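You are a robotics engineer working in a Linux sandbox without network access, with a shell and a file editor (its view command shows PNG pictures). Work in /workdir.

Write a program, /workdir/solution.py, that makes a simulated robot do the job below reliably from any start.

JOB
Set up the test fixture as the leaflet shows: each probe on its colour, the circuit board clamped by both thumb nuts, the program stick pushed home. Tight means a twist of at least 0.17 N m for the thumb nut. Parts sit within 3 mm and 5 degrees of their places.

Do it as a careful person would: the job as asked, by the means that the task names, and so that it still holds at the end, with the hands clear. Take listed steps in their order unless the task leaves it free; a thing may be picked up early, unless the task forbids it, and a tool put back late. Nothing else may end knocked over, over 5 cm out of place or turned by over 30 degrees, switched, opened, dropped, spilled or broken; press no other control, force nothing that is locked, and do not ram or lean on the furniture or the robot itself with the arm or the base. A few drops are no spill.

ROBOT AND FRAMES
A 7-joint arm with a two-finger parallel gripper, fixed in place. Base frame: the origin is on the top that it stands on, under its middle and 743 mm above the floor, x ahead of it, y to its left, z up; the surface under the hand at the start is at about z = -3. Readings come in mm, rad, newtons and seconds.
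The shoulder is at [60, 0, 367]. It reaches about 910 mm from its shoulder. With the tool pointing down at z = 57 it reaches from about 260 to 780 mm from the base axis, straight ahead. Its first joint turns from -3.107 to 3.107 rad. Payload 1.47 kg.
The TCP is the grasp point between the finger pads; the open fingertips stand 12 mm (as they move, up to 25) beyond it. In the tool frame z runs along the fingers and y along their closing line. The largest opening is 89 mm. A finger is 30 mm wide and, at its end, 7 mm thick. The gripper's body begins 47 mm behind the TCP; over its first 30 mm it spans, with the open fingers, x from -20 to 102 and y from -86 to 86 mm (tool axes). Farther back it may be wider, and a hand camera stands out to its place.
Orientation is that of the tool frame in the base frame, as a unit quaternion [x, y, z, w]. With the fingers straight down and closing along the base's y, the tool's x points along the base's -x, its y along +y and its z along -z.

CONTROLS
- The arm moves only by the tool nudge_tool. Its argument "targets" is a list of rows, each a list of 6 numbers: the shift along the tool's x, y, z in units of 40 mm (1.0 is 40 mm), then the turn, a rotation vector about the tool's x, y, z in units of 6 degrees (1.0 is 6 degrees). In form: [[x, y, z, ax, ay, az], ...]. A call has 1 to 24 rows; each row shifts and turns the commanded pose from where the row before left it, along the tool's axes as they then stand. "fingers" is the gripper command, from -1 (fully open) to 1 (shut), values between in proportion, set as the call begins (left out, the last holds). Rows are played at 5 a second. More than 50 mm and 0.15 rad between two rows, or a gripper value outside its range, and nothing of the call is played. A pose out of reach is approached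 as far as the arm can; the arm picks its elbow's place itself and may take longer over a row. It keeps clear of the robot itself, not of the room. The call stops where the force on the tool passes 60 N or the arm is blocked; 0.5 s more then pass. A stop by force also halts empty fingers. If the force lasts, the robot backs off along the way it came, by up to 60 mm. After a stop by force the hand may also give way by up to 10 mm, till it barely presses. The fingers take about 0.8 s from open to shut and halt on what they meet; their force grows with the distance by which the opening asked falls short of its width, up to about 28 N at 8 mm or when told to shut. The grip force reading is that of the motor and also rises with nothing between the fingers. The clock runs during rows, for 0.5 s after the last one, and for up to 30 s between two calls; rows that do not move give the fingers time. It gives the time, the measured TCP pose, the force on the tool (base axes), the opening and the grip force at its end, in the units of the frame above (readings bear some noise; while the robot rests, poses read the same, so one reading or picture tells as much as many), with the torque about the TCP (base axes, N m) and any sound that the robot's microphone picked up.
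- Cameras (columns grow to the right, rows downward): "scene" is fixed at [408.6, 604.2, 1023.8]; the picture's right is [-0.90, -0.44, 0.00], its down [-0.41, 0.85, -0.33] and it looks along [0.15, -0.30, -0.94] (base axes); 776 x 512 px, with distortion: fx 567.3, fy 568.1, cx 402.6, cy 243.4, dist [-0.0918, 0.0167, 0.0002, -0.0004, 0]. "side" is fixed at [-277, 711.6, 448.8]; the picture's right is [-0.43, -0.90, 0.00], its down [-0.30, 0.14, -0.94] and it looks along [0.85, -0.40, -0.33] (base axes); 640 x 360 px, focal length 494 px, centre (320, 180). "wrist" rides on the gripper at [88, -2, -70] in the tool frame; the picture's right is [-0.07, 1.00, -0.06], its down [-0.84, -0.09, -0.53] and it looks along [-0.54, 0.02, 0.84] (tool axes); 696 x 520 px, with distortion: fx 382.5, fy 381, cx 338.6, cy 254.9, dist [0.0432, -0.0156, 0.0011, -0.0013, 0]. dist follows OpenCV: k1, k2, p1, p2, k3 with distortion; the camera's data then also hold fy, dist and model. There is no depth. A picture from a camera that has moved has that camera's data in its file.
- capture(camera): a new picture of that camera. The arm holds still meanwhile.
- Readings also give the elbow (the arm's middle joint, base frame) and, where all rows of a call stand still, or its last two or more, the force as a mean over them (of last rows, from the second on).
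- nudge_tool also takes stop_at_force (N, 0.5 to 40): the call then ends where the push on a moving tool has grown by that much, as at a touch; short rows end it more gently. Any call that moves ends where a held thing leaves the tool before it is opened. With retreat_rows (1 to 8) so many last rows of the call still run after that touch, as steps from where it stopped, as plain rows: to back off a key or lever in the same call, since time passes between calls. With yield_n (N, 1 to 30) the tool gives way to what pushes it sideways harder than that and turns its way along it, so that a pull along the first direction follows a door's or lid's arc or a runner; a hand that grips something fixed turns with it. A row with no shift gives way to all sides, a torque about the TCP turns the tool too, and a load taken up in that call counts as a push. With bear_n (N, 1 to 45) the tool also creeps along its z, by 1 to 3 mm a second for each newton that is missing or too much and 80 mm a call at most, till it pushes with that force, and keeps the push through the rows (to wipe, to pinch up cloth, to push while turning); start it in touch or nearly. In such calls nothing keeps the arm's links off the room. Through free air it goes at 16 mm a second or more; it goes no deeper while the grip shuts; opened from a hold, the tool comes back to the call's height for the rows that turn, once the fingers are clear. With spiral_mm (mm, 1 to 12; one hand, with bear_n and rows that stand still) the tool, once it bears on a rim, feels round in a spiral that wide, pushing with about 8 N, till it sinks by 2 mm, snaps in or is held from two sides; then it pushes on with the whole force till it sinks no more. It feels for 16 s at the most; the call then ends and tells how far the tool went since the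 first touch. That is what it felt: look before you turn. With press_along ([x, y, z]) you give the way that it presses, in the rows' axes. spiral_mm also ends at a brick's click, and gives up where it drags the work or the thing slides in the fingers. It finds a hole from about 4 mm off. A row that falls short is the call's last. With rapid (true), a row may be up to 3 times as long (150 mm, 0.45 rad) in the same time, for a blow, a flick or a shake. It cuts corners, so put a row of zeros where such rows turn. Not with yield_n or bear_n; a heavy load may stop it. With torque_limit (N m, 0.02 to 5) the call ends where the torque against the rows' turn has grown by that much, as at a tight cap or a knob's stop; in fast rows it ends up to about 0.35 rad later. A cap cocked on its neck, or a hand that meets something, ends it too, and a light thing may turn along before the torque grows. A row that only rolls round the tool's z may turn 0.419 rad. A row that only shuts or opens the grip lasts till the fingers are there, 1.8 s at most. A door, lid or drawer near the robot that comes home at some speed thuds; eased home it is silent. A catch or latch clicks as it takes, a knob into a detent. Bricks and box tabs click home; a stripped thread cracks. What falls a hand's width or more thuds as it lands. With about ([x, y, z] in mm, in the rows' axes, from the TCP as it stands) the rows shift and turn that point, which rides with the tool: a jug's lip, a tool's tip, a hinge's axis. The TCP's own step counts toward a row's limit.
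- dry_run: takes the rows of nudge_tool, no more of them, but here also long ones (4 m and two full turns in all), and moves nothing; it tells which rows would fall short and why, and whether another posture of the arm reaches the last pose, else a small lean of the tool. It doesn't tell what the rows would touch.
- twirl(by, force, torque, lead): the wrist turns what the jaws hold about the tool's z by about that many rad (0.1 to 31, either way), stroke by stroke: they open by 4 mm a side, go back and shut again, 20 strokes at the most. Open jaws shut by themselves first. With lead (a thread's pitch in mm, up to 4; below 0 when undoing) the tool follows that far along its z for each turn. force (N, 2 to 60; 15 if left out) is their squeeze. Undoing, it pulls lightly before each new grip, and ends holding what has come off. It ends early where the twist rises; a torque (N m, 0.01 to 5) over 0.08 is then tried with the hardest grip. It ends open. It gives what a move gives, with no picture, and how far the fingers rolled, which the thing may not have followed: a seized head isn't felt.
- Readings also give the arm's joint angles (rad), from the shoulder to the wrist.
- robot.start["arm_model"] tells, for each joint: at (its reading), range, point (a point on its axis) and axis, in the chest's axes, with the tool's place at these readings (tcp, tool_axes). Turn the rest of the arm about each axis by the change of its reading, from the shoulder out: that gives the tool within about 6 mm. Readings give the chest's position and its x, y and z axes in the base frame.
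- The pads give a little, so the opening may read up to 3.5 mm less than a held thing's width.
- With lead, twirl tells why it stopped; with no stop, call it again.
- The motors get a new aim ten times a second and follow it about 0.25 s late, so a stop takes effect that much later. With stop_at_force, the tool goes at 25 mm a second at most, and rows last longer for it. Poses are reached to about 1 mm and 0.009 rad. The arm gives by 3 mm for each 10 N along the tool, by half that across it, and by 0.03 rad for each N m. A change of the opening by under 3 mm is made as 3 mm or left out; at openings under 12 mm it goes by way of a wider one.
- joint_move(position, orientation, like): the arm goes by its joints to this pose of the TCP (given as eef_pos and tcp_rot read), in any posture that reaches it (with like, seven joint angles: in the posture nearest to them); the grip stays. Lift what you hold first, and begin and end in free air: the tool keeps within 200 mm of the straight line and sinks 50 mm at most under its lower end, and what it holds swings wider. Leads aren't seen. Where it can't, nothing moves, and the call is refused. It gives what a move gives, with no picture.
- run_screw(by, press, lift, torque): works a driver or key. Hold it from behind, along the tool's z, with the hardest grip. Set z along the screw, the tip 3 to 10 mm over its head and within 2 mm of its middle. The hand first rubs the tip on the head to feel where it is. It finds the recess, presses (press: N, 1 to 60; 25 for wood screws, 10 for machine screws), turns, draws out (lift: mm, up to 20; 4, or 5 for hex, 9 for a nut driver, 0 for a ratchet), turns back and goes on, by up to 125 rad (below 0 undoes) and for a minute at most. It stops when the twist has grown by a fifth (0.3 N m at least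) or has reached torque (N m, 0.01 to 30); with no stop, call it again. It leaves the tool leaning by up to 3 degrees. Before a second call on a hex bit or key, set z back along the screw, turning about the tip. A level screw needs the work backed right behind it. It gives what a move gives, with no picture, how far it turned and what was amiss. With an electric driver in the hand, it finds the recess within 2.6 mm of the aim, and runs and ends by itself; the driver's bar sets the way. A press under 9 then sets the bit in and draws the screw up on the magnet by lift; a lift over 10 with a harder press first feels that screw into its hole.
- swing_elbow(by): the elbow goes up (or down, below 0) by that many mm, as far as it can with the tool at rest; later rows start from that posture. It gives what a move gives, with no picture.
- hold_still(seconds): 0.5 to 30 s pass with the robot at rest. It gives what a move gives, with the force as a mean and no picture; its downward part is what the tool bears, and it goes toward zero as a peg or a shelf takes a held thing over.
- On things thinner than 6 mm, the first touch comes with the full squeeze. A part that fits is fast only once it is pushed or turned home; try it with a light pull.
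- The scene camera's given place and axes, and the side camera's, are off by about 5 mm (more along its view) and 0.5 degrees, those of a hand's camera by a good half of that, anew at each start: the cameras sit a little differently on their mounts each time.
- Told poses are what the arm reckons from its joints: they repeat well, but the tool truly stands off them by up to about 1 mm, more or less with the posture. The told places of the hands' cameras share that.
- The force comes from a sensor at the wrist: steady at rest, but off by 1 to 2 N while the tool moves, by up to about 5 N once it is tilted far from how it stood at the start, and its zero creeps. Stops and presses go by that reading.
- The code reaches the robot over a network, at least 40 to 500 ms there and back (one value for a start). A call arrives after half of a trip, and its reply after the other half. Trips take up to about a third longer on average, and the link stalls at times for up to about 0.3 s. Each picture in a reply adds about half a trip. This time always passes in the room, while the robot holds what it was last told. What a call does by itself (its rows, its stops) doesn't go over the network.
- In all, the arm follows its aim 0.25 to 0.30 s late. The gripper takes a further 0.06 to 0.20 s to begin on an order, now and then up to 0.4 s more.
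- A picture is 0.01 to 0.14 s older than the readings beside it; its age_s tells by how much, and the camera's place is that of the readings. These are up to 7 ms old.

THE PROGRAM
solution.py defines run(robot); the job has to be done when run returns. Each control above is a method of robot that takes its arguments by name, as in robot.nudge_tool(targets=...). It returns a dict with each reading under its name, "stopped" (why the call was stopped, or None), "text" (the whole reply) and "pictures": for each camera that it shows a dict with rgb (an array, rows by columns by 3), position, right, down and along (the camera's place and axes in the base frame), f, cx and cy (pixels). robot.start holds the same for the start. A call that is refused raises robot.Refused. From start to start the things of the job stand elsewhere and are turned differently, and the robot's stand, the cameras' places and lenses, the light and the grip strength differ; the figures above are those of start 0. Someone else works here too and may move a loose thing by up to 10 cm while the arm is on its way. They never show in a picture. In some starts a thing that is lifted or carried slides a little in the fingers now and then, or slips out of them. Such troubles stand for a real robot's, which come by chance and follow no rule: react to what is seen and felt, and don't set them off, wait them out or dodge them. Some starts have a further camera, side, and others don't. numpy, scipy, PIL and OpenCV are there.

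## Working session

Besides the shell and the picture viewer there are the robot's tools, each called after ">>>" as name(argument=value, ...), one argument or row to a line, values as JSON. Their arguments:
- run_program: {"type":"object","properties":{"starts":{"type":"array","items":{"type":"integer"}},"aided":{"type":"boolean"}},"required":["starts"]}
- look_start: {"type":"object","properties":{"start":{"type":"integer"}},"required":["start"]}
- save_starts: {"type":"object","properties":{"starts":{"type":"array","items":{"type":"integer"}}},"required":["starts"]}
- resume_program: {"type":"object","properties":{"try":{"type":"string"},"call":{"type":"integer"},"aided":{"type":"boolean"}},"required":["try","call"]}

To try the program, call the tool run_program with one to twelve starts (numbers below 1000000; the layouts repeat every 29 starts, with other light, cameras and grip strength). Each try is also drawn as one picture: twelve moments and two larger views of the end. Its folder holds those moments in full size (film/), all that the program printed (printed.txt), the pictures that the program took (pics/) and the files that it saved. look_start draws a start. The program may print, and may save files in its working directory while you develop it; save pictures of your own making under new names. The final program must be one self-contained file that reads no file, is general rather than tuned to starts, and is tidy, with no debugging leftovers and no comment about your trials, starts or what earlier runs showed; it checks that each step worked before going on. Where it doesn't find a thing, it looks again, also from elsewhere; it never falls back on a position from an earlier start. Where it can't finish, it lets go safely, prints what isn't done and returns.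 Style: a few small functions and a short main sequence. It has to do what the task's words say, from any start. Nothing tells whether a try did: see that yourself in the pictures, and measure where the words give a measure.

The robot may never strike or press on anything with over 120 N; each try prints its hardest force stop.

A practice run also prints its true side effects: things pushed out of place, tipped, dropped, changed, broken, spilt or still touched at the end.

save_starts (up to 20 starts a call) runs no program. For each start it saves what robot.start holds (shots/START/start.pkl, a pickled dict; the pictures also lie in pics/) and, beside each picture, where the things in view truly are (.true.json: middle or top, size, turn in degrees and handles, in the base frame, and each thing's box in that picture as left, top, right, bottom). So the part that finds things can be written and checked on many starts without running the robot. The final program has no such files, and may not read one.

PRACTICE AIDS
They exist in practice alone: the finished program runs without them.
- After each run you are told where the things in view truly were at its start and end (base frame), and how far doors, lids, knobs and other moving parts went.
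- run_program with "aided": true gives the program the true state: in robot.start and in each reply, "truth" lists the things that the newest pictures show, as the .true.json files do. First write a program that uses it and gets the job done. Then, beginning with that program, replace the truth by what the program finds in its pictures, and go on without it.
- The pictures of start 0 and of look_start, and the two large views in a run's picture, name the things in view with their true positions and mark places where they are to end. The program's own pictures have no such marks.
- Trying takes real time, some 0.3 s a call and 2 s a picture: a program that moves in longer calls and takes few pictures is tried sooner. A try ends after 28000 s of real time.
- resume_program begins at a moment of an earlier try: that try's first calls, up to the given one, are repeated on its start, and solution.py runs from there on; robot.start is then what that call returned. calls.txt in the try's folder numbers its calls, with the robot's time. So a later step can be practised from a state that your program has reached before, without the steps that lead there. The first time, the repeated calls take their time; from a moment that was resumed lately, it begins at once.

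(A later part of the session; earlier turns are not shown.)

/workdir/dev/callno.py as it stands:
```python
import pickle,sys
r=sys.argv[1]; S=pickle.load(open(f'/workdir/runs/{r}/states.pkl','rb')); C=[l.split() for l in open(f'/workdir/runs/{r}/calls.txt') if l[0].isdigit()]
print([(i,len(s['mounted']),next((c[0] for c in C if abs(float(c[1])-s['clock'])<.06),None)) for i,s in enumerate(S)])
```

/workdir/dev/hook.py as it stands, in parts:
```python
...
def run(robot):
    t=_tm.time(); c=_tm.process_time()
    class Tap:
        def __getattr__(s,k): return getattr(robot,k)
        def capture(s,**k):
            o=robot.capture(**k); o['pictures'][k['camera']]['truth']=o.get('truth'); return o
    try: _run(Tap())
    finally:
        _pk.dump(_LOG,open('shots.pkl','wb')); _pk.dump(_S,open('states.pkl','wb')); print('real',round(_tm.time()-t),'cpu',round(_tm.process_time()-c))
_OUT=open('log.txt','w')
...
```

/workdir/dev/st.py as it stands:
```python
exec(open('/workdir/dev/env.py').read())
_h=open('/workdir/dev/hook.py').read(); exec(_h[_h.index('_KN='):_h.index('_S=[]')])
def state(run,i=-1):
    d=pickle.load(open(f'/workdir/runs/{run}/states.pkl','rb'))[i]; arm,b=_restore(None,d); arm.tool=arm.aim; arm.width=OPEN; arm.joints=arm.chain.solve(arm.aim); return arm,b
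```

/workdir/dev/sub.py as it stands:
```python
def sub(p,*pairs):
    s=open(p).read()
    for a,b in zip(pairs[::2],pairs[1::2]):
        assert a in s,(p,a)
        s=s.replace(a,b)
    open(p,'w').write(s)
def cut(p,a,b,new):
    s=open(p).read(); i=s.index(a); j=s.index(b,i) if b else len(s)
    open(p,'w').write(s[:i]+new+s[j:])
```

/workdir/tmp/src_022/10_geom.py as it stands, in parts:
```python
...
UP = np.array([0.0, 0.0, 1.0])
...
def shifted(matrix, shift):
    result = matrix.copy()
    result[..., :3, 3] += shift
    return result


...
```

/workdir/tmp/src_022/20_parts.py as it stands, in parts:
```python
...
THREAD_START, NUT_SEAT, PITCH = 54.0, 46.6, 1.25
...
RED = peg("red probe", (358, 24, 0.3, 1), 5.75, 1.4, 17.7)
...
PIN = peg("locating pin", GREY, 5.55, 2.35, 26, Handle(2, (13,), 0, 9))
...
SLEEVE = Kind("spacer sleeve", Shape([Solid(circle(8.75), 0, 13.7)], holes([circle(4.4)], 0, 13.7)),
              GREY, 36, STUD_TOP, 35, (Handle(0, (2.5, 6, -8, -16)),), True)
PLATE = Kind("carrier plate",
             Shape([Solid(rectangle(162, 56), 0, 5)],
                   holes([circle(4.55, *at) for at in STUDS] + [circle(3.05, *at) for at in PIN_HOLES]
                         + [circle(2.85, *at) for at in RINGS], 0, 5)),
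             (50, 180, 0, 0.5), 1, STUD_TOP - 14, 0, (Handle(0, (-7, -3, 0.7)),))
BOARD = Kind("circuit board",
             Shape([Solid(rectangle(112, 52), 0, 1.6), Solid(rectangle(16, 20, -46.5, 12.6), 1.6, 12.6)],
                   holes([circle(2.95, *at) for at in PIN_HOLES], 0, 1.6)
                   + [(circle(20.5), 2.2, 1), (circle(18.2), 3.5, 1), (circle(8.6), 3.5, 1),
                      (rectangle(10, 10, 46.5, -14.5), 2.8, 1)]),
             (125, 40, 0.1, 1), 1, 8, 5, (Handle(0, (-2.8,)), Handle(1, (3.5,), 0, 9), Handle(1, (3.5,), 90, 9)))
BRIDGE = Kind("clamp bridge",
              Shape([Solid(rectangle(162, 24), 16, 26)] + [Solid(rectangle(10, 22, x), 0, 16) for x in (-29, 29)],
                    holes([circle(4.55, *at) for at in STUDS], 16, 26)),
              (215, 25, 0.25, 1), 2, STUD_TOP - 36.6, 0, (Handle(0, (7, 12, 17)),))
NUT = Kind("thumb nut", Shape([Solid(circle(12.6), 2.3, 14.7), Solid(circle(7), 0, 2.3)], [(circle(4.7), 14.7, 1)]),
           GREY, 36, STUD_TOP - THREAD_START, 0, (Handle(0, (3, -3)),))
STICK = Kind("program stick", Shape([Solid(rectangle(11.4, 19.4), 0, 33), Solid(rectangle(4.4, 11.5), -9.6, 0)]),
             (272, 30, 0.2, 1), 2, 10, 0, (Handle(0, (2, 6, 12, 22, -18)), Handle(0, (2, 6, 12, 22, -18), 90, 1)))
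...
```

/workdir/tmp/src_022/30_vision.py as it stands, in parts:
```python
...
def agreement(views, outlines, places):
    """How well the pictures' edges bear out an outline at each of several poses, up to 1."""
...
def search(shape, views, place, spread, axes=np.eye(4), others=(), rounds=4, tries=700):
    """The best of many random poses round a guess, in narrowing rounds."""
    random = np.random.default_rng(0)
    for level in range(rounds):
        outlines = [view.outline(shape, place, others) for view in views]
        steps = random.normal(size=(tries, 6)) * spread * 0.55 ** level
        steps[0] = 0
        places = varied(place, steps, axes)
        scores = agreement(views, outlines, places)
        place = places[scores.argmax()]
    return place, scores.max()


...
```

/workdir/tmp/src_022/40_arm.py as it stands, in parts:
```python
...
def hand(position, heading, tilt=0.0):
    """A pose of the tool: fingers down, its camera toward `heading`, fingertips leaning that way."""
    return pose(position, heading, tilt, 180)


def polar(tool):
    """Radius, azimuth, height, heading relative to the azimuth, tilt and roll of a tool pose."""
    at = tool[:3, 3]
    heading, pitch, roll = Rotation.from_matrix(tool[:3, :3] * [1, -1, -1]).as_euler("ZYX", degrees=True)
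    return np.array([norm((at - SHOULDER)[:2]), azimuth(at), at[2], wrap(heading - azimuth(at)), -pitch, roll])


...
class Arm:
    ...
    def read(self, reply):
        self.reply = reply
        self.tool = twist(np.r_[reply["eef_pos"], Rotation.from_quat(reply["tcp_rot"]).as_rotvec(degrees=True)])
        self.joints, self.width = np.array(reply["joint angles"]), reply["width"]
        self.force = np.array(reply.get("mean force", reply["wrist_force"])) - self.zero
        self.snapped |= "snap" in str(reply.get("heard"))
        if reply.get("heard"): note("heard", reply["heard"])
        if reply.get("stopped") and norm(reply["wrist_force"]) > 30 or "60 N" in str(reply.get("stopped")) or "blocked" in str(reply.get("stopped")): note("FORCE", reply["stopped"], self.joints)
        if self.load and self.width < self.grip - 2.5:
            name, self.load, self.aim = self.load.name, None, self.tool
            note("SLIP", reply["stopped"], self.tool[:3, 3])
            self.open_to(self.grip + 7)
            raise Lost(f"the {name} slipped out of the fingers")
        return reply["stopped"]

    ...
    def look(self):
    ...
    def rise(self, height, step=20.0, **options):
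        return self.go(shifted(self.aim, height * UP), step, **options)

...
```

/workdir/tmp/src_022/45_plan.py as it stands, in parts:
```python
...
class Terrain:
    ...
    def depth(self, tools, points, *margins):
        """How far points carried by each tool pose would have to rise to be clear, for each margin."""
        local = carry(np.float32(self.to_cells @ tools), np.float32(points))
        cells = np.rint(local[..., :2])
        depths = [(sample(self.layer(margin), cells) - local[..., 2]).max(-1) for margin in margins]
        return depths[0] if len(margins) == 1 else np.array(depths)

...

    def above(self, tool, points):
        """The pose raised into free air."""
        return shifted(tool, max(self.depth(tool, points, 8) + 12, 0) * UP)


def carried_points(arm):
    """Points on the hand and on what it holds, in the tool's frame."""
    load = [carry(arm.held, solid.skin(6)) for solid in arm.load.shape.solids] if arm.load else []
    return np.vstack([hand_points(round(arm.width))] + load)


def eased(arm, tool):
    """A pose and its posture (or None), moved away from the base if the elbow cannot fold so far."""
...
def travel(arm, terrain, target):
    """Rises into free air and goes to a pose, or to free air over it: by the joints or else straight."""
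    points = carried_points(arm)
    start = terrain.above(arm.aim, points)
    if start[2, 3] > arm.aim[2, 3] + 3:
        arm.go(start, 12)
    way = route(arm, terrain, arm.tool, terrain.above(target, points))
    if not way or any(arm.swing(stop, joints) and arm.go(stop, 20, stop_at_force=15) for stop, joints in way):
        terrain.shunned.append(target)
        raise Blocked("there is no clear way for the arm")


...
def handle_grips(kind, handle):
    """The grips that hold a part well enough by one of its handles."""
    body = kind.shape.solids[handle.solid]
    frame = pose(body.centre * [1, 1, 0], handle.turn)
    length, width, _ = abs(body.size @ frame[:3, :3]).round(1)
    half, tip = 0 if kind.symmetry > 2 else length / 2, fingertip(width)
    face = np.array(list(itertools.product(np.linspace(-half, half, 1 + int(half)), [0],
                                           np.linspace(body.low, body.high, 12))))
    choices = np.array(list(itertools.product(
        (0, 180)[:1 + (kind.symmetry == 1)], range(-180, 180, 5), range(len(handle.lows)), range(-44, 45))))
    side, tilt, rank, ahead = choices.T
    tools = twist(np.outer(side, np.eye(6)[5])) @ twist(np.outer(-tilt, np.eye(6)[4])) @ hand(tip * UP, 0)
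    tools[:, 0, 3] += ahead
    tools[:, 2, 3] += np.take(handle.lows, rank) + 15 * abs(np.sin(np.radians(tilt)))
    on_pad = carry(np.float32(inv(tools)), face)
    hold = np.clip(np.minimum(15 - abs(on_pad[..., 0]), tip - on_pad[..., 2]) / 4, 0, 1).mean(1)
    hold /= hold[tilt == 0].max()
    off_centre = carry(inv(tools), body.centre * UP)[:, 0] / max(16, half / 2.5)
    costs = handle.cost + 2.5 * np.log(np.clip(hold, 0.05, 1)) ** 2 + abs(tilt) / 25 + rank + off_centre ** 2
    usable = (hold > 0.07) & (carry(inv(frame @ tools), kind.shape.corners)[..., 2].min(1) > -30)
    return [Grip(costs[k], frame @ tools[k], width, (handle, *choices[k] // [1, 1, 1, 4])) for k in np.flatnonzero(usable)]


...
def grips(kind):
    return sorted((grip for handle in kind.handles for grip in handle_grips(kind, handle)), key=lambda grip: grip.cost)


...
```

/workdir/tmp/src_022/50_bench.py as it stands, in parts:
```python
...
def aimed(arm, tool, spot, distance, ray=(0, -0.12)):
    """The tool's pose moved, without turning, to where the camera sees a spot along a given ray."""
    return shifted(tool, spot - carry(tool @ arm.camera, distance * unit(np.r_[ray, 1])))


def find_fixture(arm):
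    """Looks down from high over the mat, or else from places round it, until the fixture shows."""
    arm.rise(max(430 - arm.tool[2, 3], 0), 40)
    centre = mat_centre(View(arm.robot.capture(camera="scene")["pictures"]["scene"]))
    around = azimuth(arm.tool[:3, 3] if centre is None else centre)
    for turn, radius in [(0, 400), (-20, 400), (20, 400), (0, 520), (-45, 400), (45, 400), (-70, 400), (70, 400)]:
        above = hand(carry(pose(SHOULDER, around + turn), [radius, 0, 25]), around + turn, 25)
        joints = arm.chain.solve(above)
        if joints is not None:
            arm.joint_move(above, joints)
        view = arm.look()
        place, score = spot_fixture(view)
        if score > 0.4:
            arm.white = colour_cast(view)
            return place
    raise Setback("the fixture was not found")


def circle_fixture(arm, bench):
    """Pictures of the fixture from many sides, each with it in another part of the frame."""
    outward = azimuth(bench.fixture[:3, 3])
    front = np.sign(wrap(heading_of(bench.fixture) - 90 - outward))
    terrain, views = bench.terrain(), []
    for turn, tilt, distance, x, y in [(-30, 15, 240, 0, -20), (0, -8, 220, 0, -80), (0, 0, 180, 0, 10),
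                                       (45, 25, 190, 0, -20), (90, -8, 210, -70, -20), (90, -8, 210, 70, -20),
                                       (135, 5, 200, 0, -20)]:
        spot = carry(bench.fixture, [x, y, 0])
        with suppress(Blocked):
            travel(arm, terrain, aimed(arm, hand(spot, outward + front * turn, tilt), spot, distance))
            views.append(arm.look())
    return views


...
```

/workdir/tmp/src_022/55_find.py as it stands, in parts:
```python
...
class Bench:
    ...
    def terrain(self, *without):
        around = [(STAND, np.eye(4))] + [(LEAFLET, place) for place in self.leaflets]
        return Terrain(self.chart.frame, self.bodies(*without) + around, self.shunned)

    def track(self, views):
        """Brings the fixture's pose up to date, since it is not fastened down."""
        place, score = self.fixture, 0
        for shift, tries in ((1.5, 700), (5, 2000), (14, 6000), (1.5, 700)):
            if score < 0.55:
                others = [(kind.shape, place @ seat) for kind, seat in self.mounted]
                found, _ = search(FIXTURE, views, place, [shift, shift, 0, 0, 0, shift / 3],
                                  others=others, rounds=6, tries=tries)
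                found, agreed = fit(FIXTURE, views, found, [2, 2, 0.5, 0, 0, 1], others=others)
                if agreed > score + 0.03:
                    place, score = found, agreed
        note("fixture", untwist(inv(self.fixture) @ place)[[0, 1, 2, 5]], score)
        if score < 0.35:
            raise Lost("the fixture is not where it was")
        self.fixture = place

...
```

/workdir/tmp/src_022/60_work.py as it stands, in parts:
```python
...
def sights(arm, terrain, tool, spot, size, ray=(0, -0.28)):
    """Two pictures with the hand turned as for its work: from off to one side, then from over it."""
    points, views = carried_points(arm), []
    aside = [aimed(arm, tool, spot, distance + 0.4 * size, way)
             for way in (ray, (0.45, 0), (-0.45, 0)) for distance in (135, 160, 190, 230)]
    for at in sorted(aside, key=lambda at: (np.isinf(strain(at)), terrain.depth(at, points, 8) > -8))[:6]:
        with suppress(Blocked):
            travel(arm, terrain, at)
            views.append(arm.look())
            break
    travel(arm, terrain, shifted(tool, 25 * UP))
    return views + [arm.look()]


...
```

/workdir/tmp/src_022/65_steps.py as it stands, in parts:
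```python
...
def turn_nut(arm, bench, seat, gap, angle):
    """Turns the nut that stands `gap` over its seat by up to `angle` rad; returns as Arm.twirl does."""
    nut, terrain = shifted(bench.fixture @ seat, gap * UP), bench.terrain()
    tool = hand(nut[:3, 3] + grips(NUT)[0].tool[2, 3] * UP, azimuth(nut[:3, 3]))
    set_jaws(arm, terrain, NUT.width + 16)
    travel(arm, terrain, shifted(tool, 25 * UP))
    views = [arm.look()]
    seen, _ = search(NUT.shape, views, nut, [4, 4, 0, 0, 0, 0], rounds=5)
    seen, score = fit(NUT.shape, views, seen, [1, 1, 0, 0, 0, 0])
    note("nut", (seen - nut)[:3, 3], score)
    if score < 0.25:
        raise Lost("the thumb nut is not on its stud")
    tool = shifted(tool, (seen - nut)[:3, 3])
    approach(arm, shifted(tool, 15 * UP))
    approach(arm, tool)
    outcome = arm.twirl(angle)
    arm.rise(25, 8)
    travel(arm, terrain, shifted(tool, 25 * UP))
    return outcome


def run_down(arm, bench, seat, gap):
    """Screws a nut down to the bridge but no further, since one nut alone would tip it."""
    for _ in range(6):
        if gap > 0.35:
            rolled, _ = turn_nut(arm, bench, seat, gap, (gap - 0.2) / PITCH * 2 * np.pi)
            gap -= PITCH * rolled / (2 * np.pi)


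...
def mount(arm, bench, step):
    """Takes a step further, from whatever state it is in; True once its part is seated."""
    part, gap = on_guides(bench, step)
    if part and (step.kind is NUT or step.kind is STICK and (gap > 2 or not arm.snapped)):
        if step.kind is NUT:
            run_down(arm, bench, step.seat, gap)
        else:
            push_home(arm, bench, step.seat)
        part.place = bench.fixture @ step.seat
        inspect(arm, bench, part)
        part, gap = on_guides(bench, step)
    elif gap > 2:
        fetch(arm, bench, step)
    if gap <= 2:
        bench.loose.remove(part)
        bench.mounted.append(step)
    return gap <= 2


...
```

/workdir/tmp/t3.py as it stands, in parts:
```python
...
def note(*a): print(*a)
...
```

```bash
cd /workdir && cat > tmp/mem.py <<'E'
exec(open('/workdir/dev/st.py').read())
import resource
m=lambda: resource.getrusage(0).ru_maxrss//1024
print('start',m())
for k in (RED,PIN,SLEEVE,NUT,STICK,BOARD,BRIDGE,PLATE):
    t=time.time(); g=grips(k); print(k.name,len(g),round(sum(x.cost for x in g),2),m(),'MB',round(time.time()-t,1))
E
python tmp/mem.py
python - <<'E'
exec(open('/workdir/dev/sub.py').read())
sub('/workdir/src/45_plan.py','''    on_pad = carry(np.float32(inv(tools)), face)
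    hold = np.clip(np.minimum(15 - abs(on_pad[..., 0]), tip - on_pad[..., 2]) / 4, 0, 1).mean(1)
''','''    hold = np.array([np.clip(np.minimum(15 - abs(on_pad[:, 0]), tip - on_pad[:, 2]) / 4, 0, 1).mean()
                     for on_pad in (carry(back, face) for back in inv(tools))])
''')
E
python tmp/mem.py
```

```text
start 93
red probe 8649 66913.52 219 MB 0.2
locating pin 11040 103041.93 226 MB 0.1
spacer sleeve 8598 63808.56 226 MB 0.1
thumb nut 4348 27652.93 226 MB 0.0
program stick 27718 289464.86 335 MB 0.3
circuit board 17722 230484.2 570 MB 0.3
clamp bridge 8545 57750.77 1049 MB 0.5
carrier plate 15154 110813.55 1919 MB 0.9
start 93
red probe 8649 66913.52 210 MB 0.3
locating pin 11040 103041.93 217 MB 0.4
spacer sleeve 8598 63808.56 217 MB 0.3
thumb nut 4348 27652.93 217 MB 0.2
program stick 27718 289464.86 217 MB 0.8
circuit board 17722 230484.2 217 MB 0.6
clamp bridge 8545 57750.77 217 MB 0.4
carrier plate 15154 110813.55 217 MB 0.7
```

```bash
cd /workdir && python - <<'E'
exec(open('/workdir/dev/sub.py').read())
sub('src/30_vision.py','        scores = agreement(views, outlines, places)\n','        scores = np.concatenate([agreement(views, outlines, some) for some in np.array_split(places, 1 + tries // 800)])\n')
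sub('dev/hook.py',"'cpu',round(_tm.process_time()-c))","'cpu',round(_tm.process_time()-c),'MB',__import__('resource').getrusage(0).ru_maxrss//1024)")
E
cat > dev/ln.py <<'E'
import sys
r=sys.argv[1]
for l in open(f'/workdir/runs/{r}/log.txt'):
    if any(l.startswith(f'[{i}]') for i in sys.argv[2:]):
        print(l.replace('it found no way there; nothing moved','').replace('refused joint_move ','at').replace('swung refused: ','R').strip())
E
python dev/ln.py 022_start27 125 130 152 154 156 159; python dev/ln.py 022_start23 118 120; grep -ac FORCE runs/022_start27/log.txt
```

```text
[125] == thumb nut 0.20 True 1038.50 | seen (0.2 0 -0.2 0 0 0) 0.52 0.44 | deeper (0.1 -0.5 0.2) | grip 26.00 (-0.1 0.2 0.2) | weight -0.29 | hold (-0.2 -0.1 -0.1) (-0.3 0.2 0) 0.62 (0 0 -0.1) (-0.4 0.7 -0.2) 0.62 | fixture (-0.6 0.4 0.3 0.1) 0.66 | place 0.19 0.00 | press (-0.2 0 -0.2) (-0.2 -0.6 -0.4) | pull 0.10 (3.2 1 -10.4) | nut (0 -1 0) 0.52 | twirl 19.20
[130] !! there is no clear way for the arm
[130] !! there is no clear way for the arm
[130] !! there is no clear way for the arm | at (164.2 50.9 179.3 -87.4 35 -0.1) | R (1.4 -0.6 0.1 3.1 -0.5 1.1 2.5) (2.1 -0.9 -0.6 3.1 -0.8 1.5 2.8) | at (139.1 51.2 179.5 -87.5 35 -0.2) | R (1.5 -0.8 0.2 3.1 -0.4 1.2 2.5) (1.8 -0.5 0 3.1 -0.4 1.2 2.7) | fixture (0.5 0 -0.3 1) 0.64 | nut (0 0.5 0) 0.48 | twirl 14.07  | inspect (0.5 0 0.1 0 0 0) 0.55 | nut (-0.1 0.7 0) 0.49 | twirl 2.09 the twist at the wrist rose to the torqu | nut (-0.4 -0.1 0) 0.46 | twirl 0.82 the twist at the wrist rose to the torqu | nut (-0.2 0.9 0) 0.48 | twirl 0.02 the twist at the wrist rose to the torqu
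[152] == program stick 28.48 False 1386.80 | seen (0.4 0.3 33.9 179.8 0 0) 0.59 0.64
[154] !! the program stick lies otherwise than planned for
[154] == program stick 14.49 True 1416.20 | seen (-0.3 0.2 33.6 -179.8 0 0) 0.74 0.77
[156] !! the program stick lies otherwise than planned for
[156] == program stick 29.40 False 1443.10 | seen (0.9 0.1 -0.3 0.2 0 0) 0.58 0.57 | deeper (0 0.5 -2.5) | grip 20.00 (-0.3 -0.3 0) | weight -0.10 | hold (0.1 0.1 0) (0.1 0 0) 0.54 (0.3 0.1 0.2) (0.3 1.6 0) 0.56
[159] == program stick 10.95 True 1495.20 | seen (0 -0.4 0 -0.1 0 0) 0.61 0.67 | deeper (0.2 0.5 -1.6) | grip 20.00 (0.4 0.2 1.1) | weight -0.26 | hold (-0.3 0.3 -0.2) (0 0.5 0) 0.55 (-0.1 0.4 -0.6) (0.3 2.4 0.1) 0.59 | fixture (0.2 -0.1 0.6 -0.2) 0.52 | place 0.47 0.00 | heard snap | press (0.1 -0.3 0.3) (-0.3 0.2 12.5) | inspect (0.1 0.4 0.4 0 0 -0.9) 0.57
[118] == program stick 15.01 True 1314.00 | seen (0.5 -0.2 0.4 -0.6 0 0) 0.59 0.56 | deeper (0.4 -1.1 -2.6) | grip 20.00 (0.4 -0.5 1.3) | weight -0.50
[120] !! there is no clear way for the arm | hold (0 0.1 0.1) (0 0.1 0.1) 0.49 (0 -0.2 0.1) (-0.3 0.3 -0.1) 0.47
0
```

```bash
cd /workdir && grep -n -B4 -A14 twirl runs/022_start27/calls.txt | sed -n 36,62p | tr '\n' ';'; echo; ls runs/022_start27/film; python dev/callno.py 022_start27; grep -v "^[0-9]* [0-9.]* s [a-z_]*$" runs/022_start27/calls.txt | head; grep -rhao "stopped in row [0-9]*: [a-zA-Z ]*[0-9]* *[a-zA-Z ]*" runs/*/*.txt | sed 's/row [0-9]*//' | sort | uniq -c
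```

```text
791-791 1087.9 s nudge_tool;792:792 1152.8 s twirl;793-793 1154.2 s nudge_tool;794-794 1156.9 s nudge_tool;795-795 1158.3 s nudge_tool;796-796 1162.8 s joint_move;797-797 1166.8 s joint_move;798-798 1168.5 s joint_move;799-799 1170.2 s joint_move;800-800 1172.3 s joint_move;801-801 1173.8 s joint_move;802-802 1174.9 s hold_still;803-803 1175.0 s capture;804-804 1176.7 s joint_move;805-805 1177.8 s hold_still;806-806 1177.8 s capture;--;865-865 1247.0 s hold_still;866-866 1247.1 s capture;867-867 1248.5 s nudge_tool;868-868 1249.9 s nudge_tool;869:869 1301.1 s twirl;870-870 1302.6 s nudge_tool;871-871 1305.1 s joint_move;872-872 1306.6 s nudge_tool;873-873 1307.7 s joint_move;874-874 1308.8 s hold_still;
00_0s.png
01_33s.png
02_106s.png
03_148s.png
04_229s.png
05_317s.png
06_487s.png
07_690s.png
08_853s.png
09_1083s.png
10_1370s.png
11_1577s.png
[(0, 0, '63'), (1, 0, '63'), (2, 1, '101'), (3, 2, '241'), (4, 3, '281'), (5, 4, '322'), (6, 5, '359'), (7, 6, '399'), (8, 7, '435'), (9, 8, '478'), (10, 9, '519'), (11, 10, '565'), (12, 11, '603'), (13, 12, '645'), (14, 13, '683'), (15, 14, '749'), (16, 15, '877'), (17, 15, '909')]
      8 stopped in : it sank and bears again
      1 stopped in : the force on the tool changed by 
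      2 stopped in : the force on the tool changed by a
      4 stopped in : the force on the tool changed by as
      2 stopped in : the force on the tool changed by as 
     17 stopped in : the force on the tool changed by as much as was asked
      6 stopped in : the held thing left the tool
```

```bash
cd /workdir && python dev/ln.py 022_start27 24 28 81 93 | cut -c1-1100; echo; for r in 022_start27 019_start6; do grep -ao "refused joint_move[^|]*| swung refused[^|]*" runs/$r/log.txt | sed -e 's/it found no way there; nothing moved//g; s/refused joint_move//; s/| swung refused://' ; echo; done
```

```text
[24] == red probe 2.20 True 145.90 | seen (0 -0.4 -0.4 0 0 0) 0.64 0.55 | deeper (-0.2 0 -0.2) | grip 12.00 (0.2 0.3 0.1) | weight -0.02 | hold (-0.1 0.2 0) (0 -0.2 0) 0.38 (0.1 0.2 -0.3) (0.1 -0.6 0) 0.39 | fixture (-0.2 -0.1 0.2 0) 0.34
[28] !! the fixture is not where it was | hold (0 0 0) (0 0 0) 0.39 (0.1 0 -0.1) (0.1 -0.1 0.1) 0.39 | press (-0.5 -0.2 5.9) (0 0.2 -0.1) | down (-0.7 0 -0.3) (-0.6 -0.1 2.1) | at (182.5 20.5 185.5 84.4 30 0) | R (-0.1 -0.7 -0.1 3.1 0.5 1 -2.3) (-0.8 -1 0.6 3.1 0.9 1.5 -2.7) | at (192.7 4.7 189.2 4.9 -4.9 0.3) | R (0.1 -0.8 0 3.1 0 0.9 -0.1) (-0.3 -1 0.5 3.1 0.5 1.1 -0.4) | fixture (-0.3 0.1 0.3 0) 0.67
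[81] == locating pin 5.96 True 519.80 | seen (-1.2 -1.8 -1 -2.7 3 0.1) 0.45 0.45 | deeper (-0.2 -0.3 0.2) | grip 11.60 (-0.2 -0.3 0.7) | weight -0.42 | hold (-0.1 0.2 -0.2) (0.2 -0.3 0) 0.36 (-0.1 0.1 -0.4) (3.7 -2.8 -0.4) 0.39 | fixture (-0.2 -0.1 0.1 0) 0.65 | place 2.32 0.00 | press (1 0.4 11.1) (-2 -0.2 10.2) | spiral (-0.6 -0.3 0.7) | press (-0.5 -0.4 -0.3) (0.7 -0.8 0.2) | inspect (-1.2 0.9 -0.1 0 0 0) 0.41 | fixture (-0.1 0.3 -0.2 0.4) 0.61
[93] == spacer sleeve 1.34 True 635.20 | seen (0.3 0.2 0 2.9 0.4 0) 0.75 0.70 | deeper (0.4 -0.6 -0.3) | grip 17.20 (0 0 0.2) | weight 0.18 | hold (0 0.1 0.2) (-0.2 0 0) 0.44 (-0.1 0.1 0.4) (-0.9 -0.2 0) 0.44 | fixture (-0.2 0.2 0.2 0) 0.67 | place 0.75 0.00 | press (0.3 -0.4 51.7) (0.2 0.5 0.1) | down (0.3 -0.3 46.6) (0.3 0 0.4) | press (0.3 -0.3 46.5) (-3 -0.8 8.7) | spiral (0.9 -0.4 -0.2) | press (0.9 -0.4 -0.2) (-1.1 1.6 0.9) | inspect (-0.7 0.9 0.4 0 0 0) 0.65 | fixture (-0.2 -0.2 -0.1 0.1) 0.63

  (160.1 49.1 178 -88.2 35 0.1)   (1.4 -0.6 0.1 3.1 -0.5 1.1 2.5) (1.9 -0.8 -0.3 3.1 -0.7 1.3 2.7)
  (182.5 20.5 185.5 84.4 30 0)   (-0.1 -0.7 -0.1 3.1 0.5 1 -2.3) (-0.8 -1 0.6 3.1 0.9 1.5 -2.7) 
  (192.7 4.7 189.2 4.9 -4.9 0.3)   (0.1 -0.8 0 3.1 0 0.9 -0.1) (-0.3 -1 0.5 3.1 0.5 1.1 -0.4) 
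  (164.2 50.9 179.3 -87.4 35 -0.1)   (1.4 -0.6 0.1 3.1 -0.5 1.1 2.5) (2.1 -0.9 -0.6 3.1 -0.8 1.5 2.8) 
  (139.1 51.2 179.5 -87.5 35 -0.2)   (1.5 -0.8 0.2 3.1 -0.4 1.2 2.5) (1.8 -0.5 0 3.1 -0.4 1.2 2.7) 

  (198.3 28.2 54.7 -24.4 0.1 0.1)   (0.4 0.2 0.4 2.9 1.7 -0.1 -0.9) (0.5 0.2 0 2.8 0 0.2 0.5) 
  (393.6 32 102.5 -32.6 28.8 -0.1)   (1.1 0.4 -0.1 2.7 1.1 -0.4 -0.1) (1.4 0.4 -0.6 2.4 -1.2 0.6 2.6) 
  (423.6 31.5 102.4 -64.4 44.3 0.5)   (1.2 0.8 -0.1 2.1 2 -0.8 -0.4) (1 0.8 -0.1 1.9 -0.8 1.3 2.6) 
  (456.6 31.2 103.1 -95.2 59.8 -0.4)   (1 1.3 0 1.1 2.3 -1.5 -0.6) (0.9 1.4 -0.1 0.8 -0.6 2.1 2.6) 
  (462.6 31.2 102.8 -101 63.1 -1.7)   (1 1.6 -0.3 0.6 2.6 -1.7 -0.8) (1 0.7 -0.1 1.8 -0.8 1.5 2.6) 
  (463.1 31.2 158.3 -101.1 63.1 -1.5)   (1 1.4 -0.3 0.9 2.6 -1.6 -0.8) (1 0.9 -0.1 1.5 -0.5 1.9 2.8) 
  (451.8 31.6 158.4 -105 65 -2.5)   (1.1 1.5 -0.6 0.8 2.9 -1.7 -0.9) (1 0.7 -0.1 1.7 -0.7 1.6 2.6) 
```

```bash
cd /workdir && cat > solution.py <<'E'
import pickle
def run(robot):
    s=dict(robot.start); pickle.dump(s,open('st.pkl','wb')); print(s['text'][:600])
E
```

```text
(no output)
```

>>> resume_program(
  try="022_start27",
  call=241,
  aided=true,
)

```text
start 27: the program ran to its end; ended at 304 s after 0 calls; force stops 0; side effects: none; picture: runs/023_start27/film.png
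truly, at the start (base frame, mm): red probe middle [760.0, 298.0, 25.0], turned -100.0 degrees; yellow probe middle [714.0, 295.0, 25.0], turned -85.0 degrees; blue probe middle [622.0, 288.0, 25.0], turned -44.0 degrees; blue probe middle [672.0, 242.0, 25.0], turned -176.0 degrees; red probe middle [668.0, 291.0, 25.0], turned 99.0 degrees; yellow probe middle [717.0, 245.0, 25.0], turned 39.0 degrees; locating pin middle [626.0, 238.0, 30.0], turned 87.0 degrees; locating pin middle [763.0, 248.0, 30.0], turned 30.0 degrees; spacer sleeve middle [510.0, 281.0, 15.0], turned -100.0 degrees; spacer sleeve middle [283.0, 257.0, 15.0], turned 177.0 degrees; carrier plate middle [702.0, 113.0, 23.0], turned -164.0 degrees; circuit board middle [236.0, 65.0, 26.0], turned -176.0 degrees; clamp bridge middle [261.0, 159.0, 21.0], turned 3.0 degrees; thumb nut middle [400.0, 302.0, 16.0], turned -149.0 degrees; thumb nut middle [265.0, 290.0, 16.0], turned 29.0 degrees; program stick middle [228.0, 205.0, 14.0], turned -148.0 degrees
truly, at the end (base frame, mm): red probe middle [468.0, 119.0, 35.0], turned -112.0 degrees; yellow probe middle [714.0, 295.0, 25.0], turned -85.0 degrees; blue probe middle [622.0, 288.0, 25.0], turned -44.0 degrees; blue probe middle [672.0, 242.0, 25.0], turned -176.0 degrees; red probe middle [498.0, 91.0, 35.0], turned 89.0 degrees; yellow probe middle [717.0, 245.0, 25.0], turned 39.0 degrees; locating pin middle [626.0, 238.0, 30.0], turned 87.0 degrees; locating pin middle [763.0, 248.0, 30.0], turned 30.0 degrees; spacer sleeve middle [510.0, 281.0, 15.0], turned -100.0 degrees; spacer sleeve middle [283.0, 257.0, 15.0], turned 177.0 degrees; carrier plate middle [702.0, 113.0, 23.0], turned -164.0 degrees; circuit board middle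 [236.0, 65.0, 26.0], turned -176.0 degrees; clamp bridge middle [261.0, 159.0, 21.0], turned 3.0 degrees; thumb nut middle [400.0, 302.0, 16.0], turned -149.0 degrees; thumb nut middle [265.0, 290.0, 16.0], turned 29.0 degrees; program stick middle [228.0, 205.0, 14.0], turned -148.0 degrees
clock: 303.6
eef_pos: [467.6, 119.0, 83.7]
tcp_rot: [0.992, 0.124, 0.002, -0.001]
wrist_force: [0.0, 0.1, -0.6]
mean force: [-0.11, 0.14, -0.39]
moment: [-0.01, 0.01, -0.03]
width: 88.8
grasp_force: 0.0
joint angles: [0.29, 0.361, -0.005, 2.416, 0.009, 0.358, 0.026]
elbow: [207.0, 42.9, 622.1]
chest position: [-0.0, -0.0, 366.9]
chest axes: [[1.0, 0.0, 0.0], [0.0, 1.0, 0.0], [0.0, 0.0, 1.0]]
```

>>> resume_program(
  try="022_start27",
  call=793,
  aided=true,
)

```text
start 27: the program ran to its end; ended at 1138 s after 0 calls; force stops 0; side effects: the hand isn't clear of fixture nut; picture: runs/024_start27/film.png
truly, at the start (base frame, mm): red probe middle [760.0, 298.0, 25.0], turned -100.0 degrees; yellow probe middle [714.0, 295.0, 25.0], turned -85.0 degrees; blue probe middle [622.0, 288.0, 25.0], turned -44.0 degrees; blue probe middle [672.0, 242.0, 25.0], turned -176.0 degrees; red probe middle [668.0, 291.0, 25.0], turned 99.0 degrees; yellow probe middle [717.0, 245.0, 25.0], turned 39.0 degrees; locating pin middle [626.0, 238.0, 30.0], turned 87.0 degrees; locating pin middle [763.0, 248.0, 30.0], turned 30.0 degrees; spacer sleeve middle [510.0, 281.0, 15.0], turned -100.0 degrees; spacer sleeve middle [283.0, 257.0, 15.0], turned 177.0 degrees; carrier plate middle [702.0, 113.0, 23.0], turned -164.0 degrees; circuit board middle [236.0, 65.0, 26.0], turned -176.0 degrees; clamp bridge middle [261.0, 159.0, 21.0], turned 3.0 degrees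; thumb nut middle [400.0, 302.0, 16.0], turned -149.0 degrees; thumb nut middle [265.0, 290.0, 16.0], turned 29.0 degrees; program stick middle [228.0, 205.0, 14.0], turned -148.0 degrees
truly, at the end (base frame, mm): locating pin middle [515.0, 124.0, 40.0], turned 146.0 degrees; spacer sleeve middle [401.0, 96.0, 39.0], turned 63.0 degrees; carrier plate middle [469.0, 101.0, 48.0], turned -175.0 degrees; circuit board middle [469.0, 100.0, 57.0], turned -175.0 degrees; clamp bridge middle [469.0, 101.0, 66.0], turned 5.0 degrees; thumb nut middle [536.0, 107.0, 86.0], turned -16.0 degrees; thumb nut middle [401.0, 95.0, 89.0], turned -109.0 degrees; program stick middle [228.0, 205.0, 14.0], turned -148.0 degrees; fixture base middle [468.0, 114.0, 49.0], turned -175.0 degrees; test fixture pallet middle [465.0, 167.0, 9.0], turned -176.0 degrees; test fixture leaflet middle [500.0, -126.0, 129.0], turned 175.0 degrees
clock: 1137.8
eef_pos: [400.7, 95.3, 134.4]
tcp_rot: [0.044, 0.999, 0.004, -0.001]
wrist_force: [-0.3, 0.9, -1.2]
moment: [-0.13, -0.04, -0.02]
width: 38.4
grasp_force: 0.1
joint angles: [1.745, 0.284, -1.388, 2.641, 0.599, 0.525, 3.063]
elbow: [95.0, 99.0, 646.0]
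joints allow a turn about the tool's z of: [0.349, -6.283]
chest position: [-0.0, -0.0, 366.9]
chest axes: [[1.0, 0.0, 0.0], [0.0, 1.0, 0.0], [0.0, 0.0, 1.0]]
```

```bash
cd /workdir && python - <<'E'
exec(open('/workdir/dev/sub.py').read())
sub('src/45_plan.py','''    def above(self, tool, points):
        """The pose raised into free air."""
        return shifted(tool, max(self.depth(tool, points, 8) + 12, 0) * UP)''','''    def above(self, tool, points, room=12):
        """The pose raised into free air."""
        return shifted(tool, max(self.depth(tool, points, 8) + room, 0) * UP)''',
'''    start = terrain.above(arm.aim, points)
''','''    twisted = abs(arm.joints[2]) > 0.5      # the hand then dips as the elbow comes back from the side
    start = terrain.above(arm.aim, points, 70 if twisted else 12)
''')
sub('src/50_bench.py','''        with suppress(Blocked):
            travel(arm, terrain, tool)
            break
    return arm.look()''','''        with suppress(Blocked):
            return look_from(arm, terrain, tool)
    return arm.look()''','''            travel(arm, terrain, aimed(arm, hand(spot, outward + front * turn, tilt), spot, distance))
            views.append(arm.look())
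''','''            views.append(look_from(arm, terrain, aimed(arm, hand(spot, outward + front * turn, tilt), spot, distance)))
''','''def find_fixture(arm):''','''def look_from(arm, terrain, tool):
    """A picture from a pose, or from as near to it as the arm goes with ease."""
    travel(arm, terrain, eased(arm, terrain.above(tool, carried_points(arm)))[0])
    return arm.look()


def find_fixture(arm):''')
sub('src/60_work.py','''            travel(arm, terrain, at)
            views.append(arm.look())
''','''            views.append(look_from(arm, terrain, at))
''')
sub('src/55_find.py','if score < 0.35:','if score < (0.25 if norm(place - self.fixture) < 1 else 0.35):')
sub('src/65_steps.py','''    arm.rise(25, 8)
    travel(arm, terrain, shifted(tool, 25 * UP))
    return outcome''','''    arm.rise(25, 8)
    with suppress(Blocked):
        travel(arm, terrain, shifted(tool, 25 * UP))
    return outcome''','run_down(arm, bench, step.seat, gap)','run_down(arm, bench, step.seat, part)',
'''def run_down(arm, bench, seat, gap):''','''def run_down(arm, bench, seat, nut):''','''        if gap > 0.35:
            rolled, _''','''        if (gap := (nut.place - bench.fixture @ seat)[2, 3]) > 0.35:
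            rolled, _''','''            gap -= PITCH * rolled / (2 * np.pi)''','''            nut.place = shifted(nut.place, -PITCH * rolled / (2 * np.pi) * UP)''')
cut('src/40_arm.py','        if reply.get("stopped") and norm','        if self.load and self.width','''        if reply.get("stopped") and not any(s in reply["stopped"] for s in ("as much as was asked", "sank", "left the tool", "twist at")): note("STOP", reply["clock"], reply["stopped"][:120], polar(self.tool), self.joints)
''')
E
grep -n "for tool in tools\[costs" -B3 -A5 src/50_bench.py; python dev/pics.py 0.5 022_27:152,153,154,155,156,157 020_2:21,22,23,24,25,26
```

```text
110-                      for turn, tilt, back in choices])
111-    aside = norm((tools @ arm.camera)[:, :2, 3] - spot[:2], axis=1)
112-    costs = terrain.cost(tools, carried_points(arm)) + (aside / 60) ** 2 + abs(choices) @ [1 / 60, 0, 1 / 100]
113:    for tool in tools[costs.argsort()[:20]]:
114-        with suppress(Blocked):
115-            return look_from(arm, terrain, tool)
116-    return arm.look()
117-
118-
```

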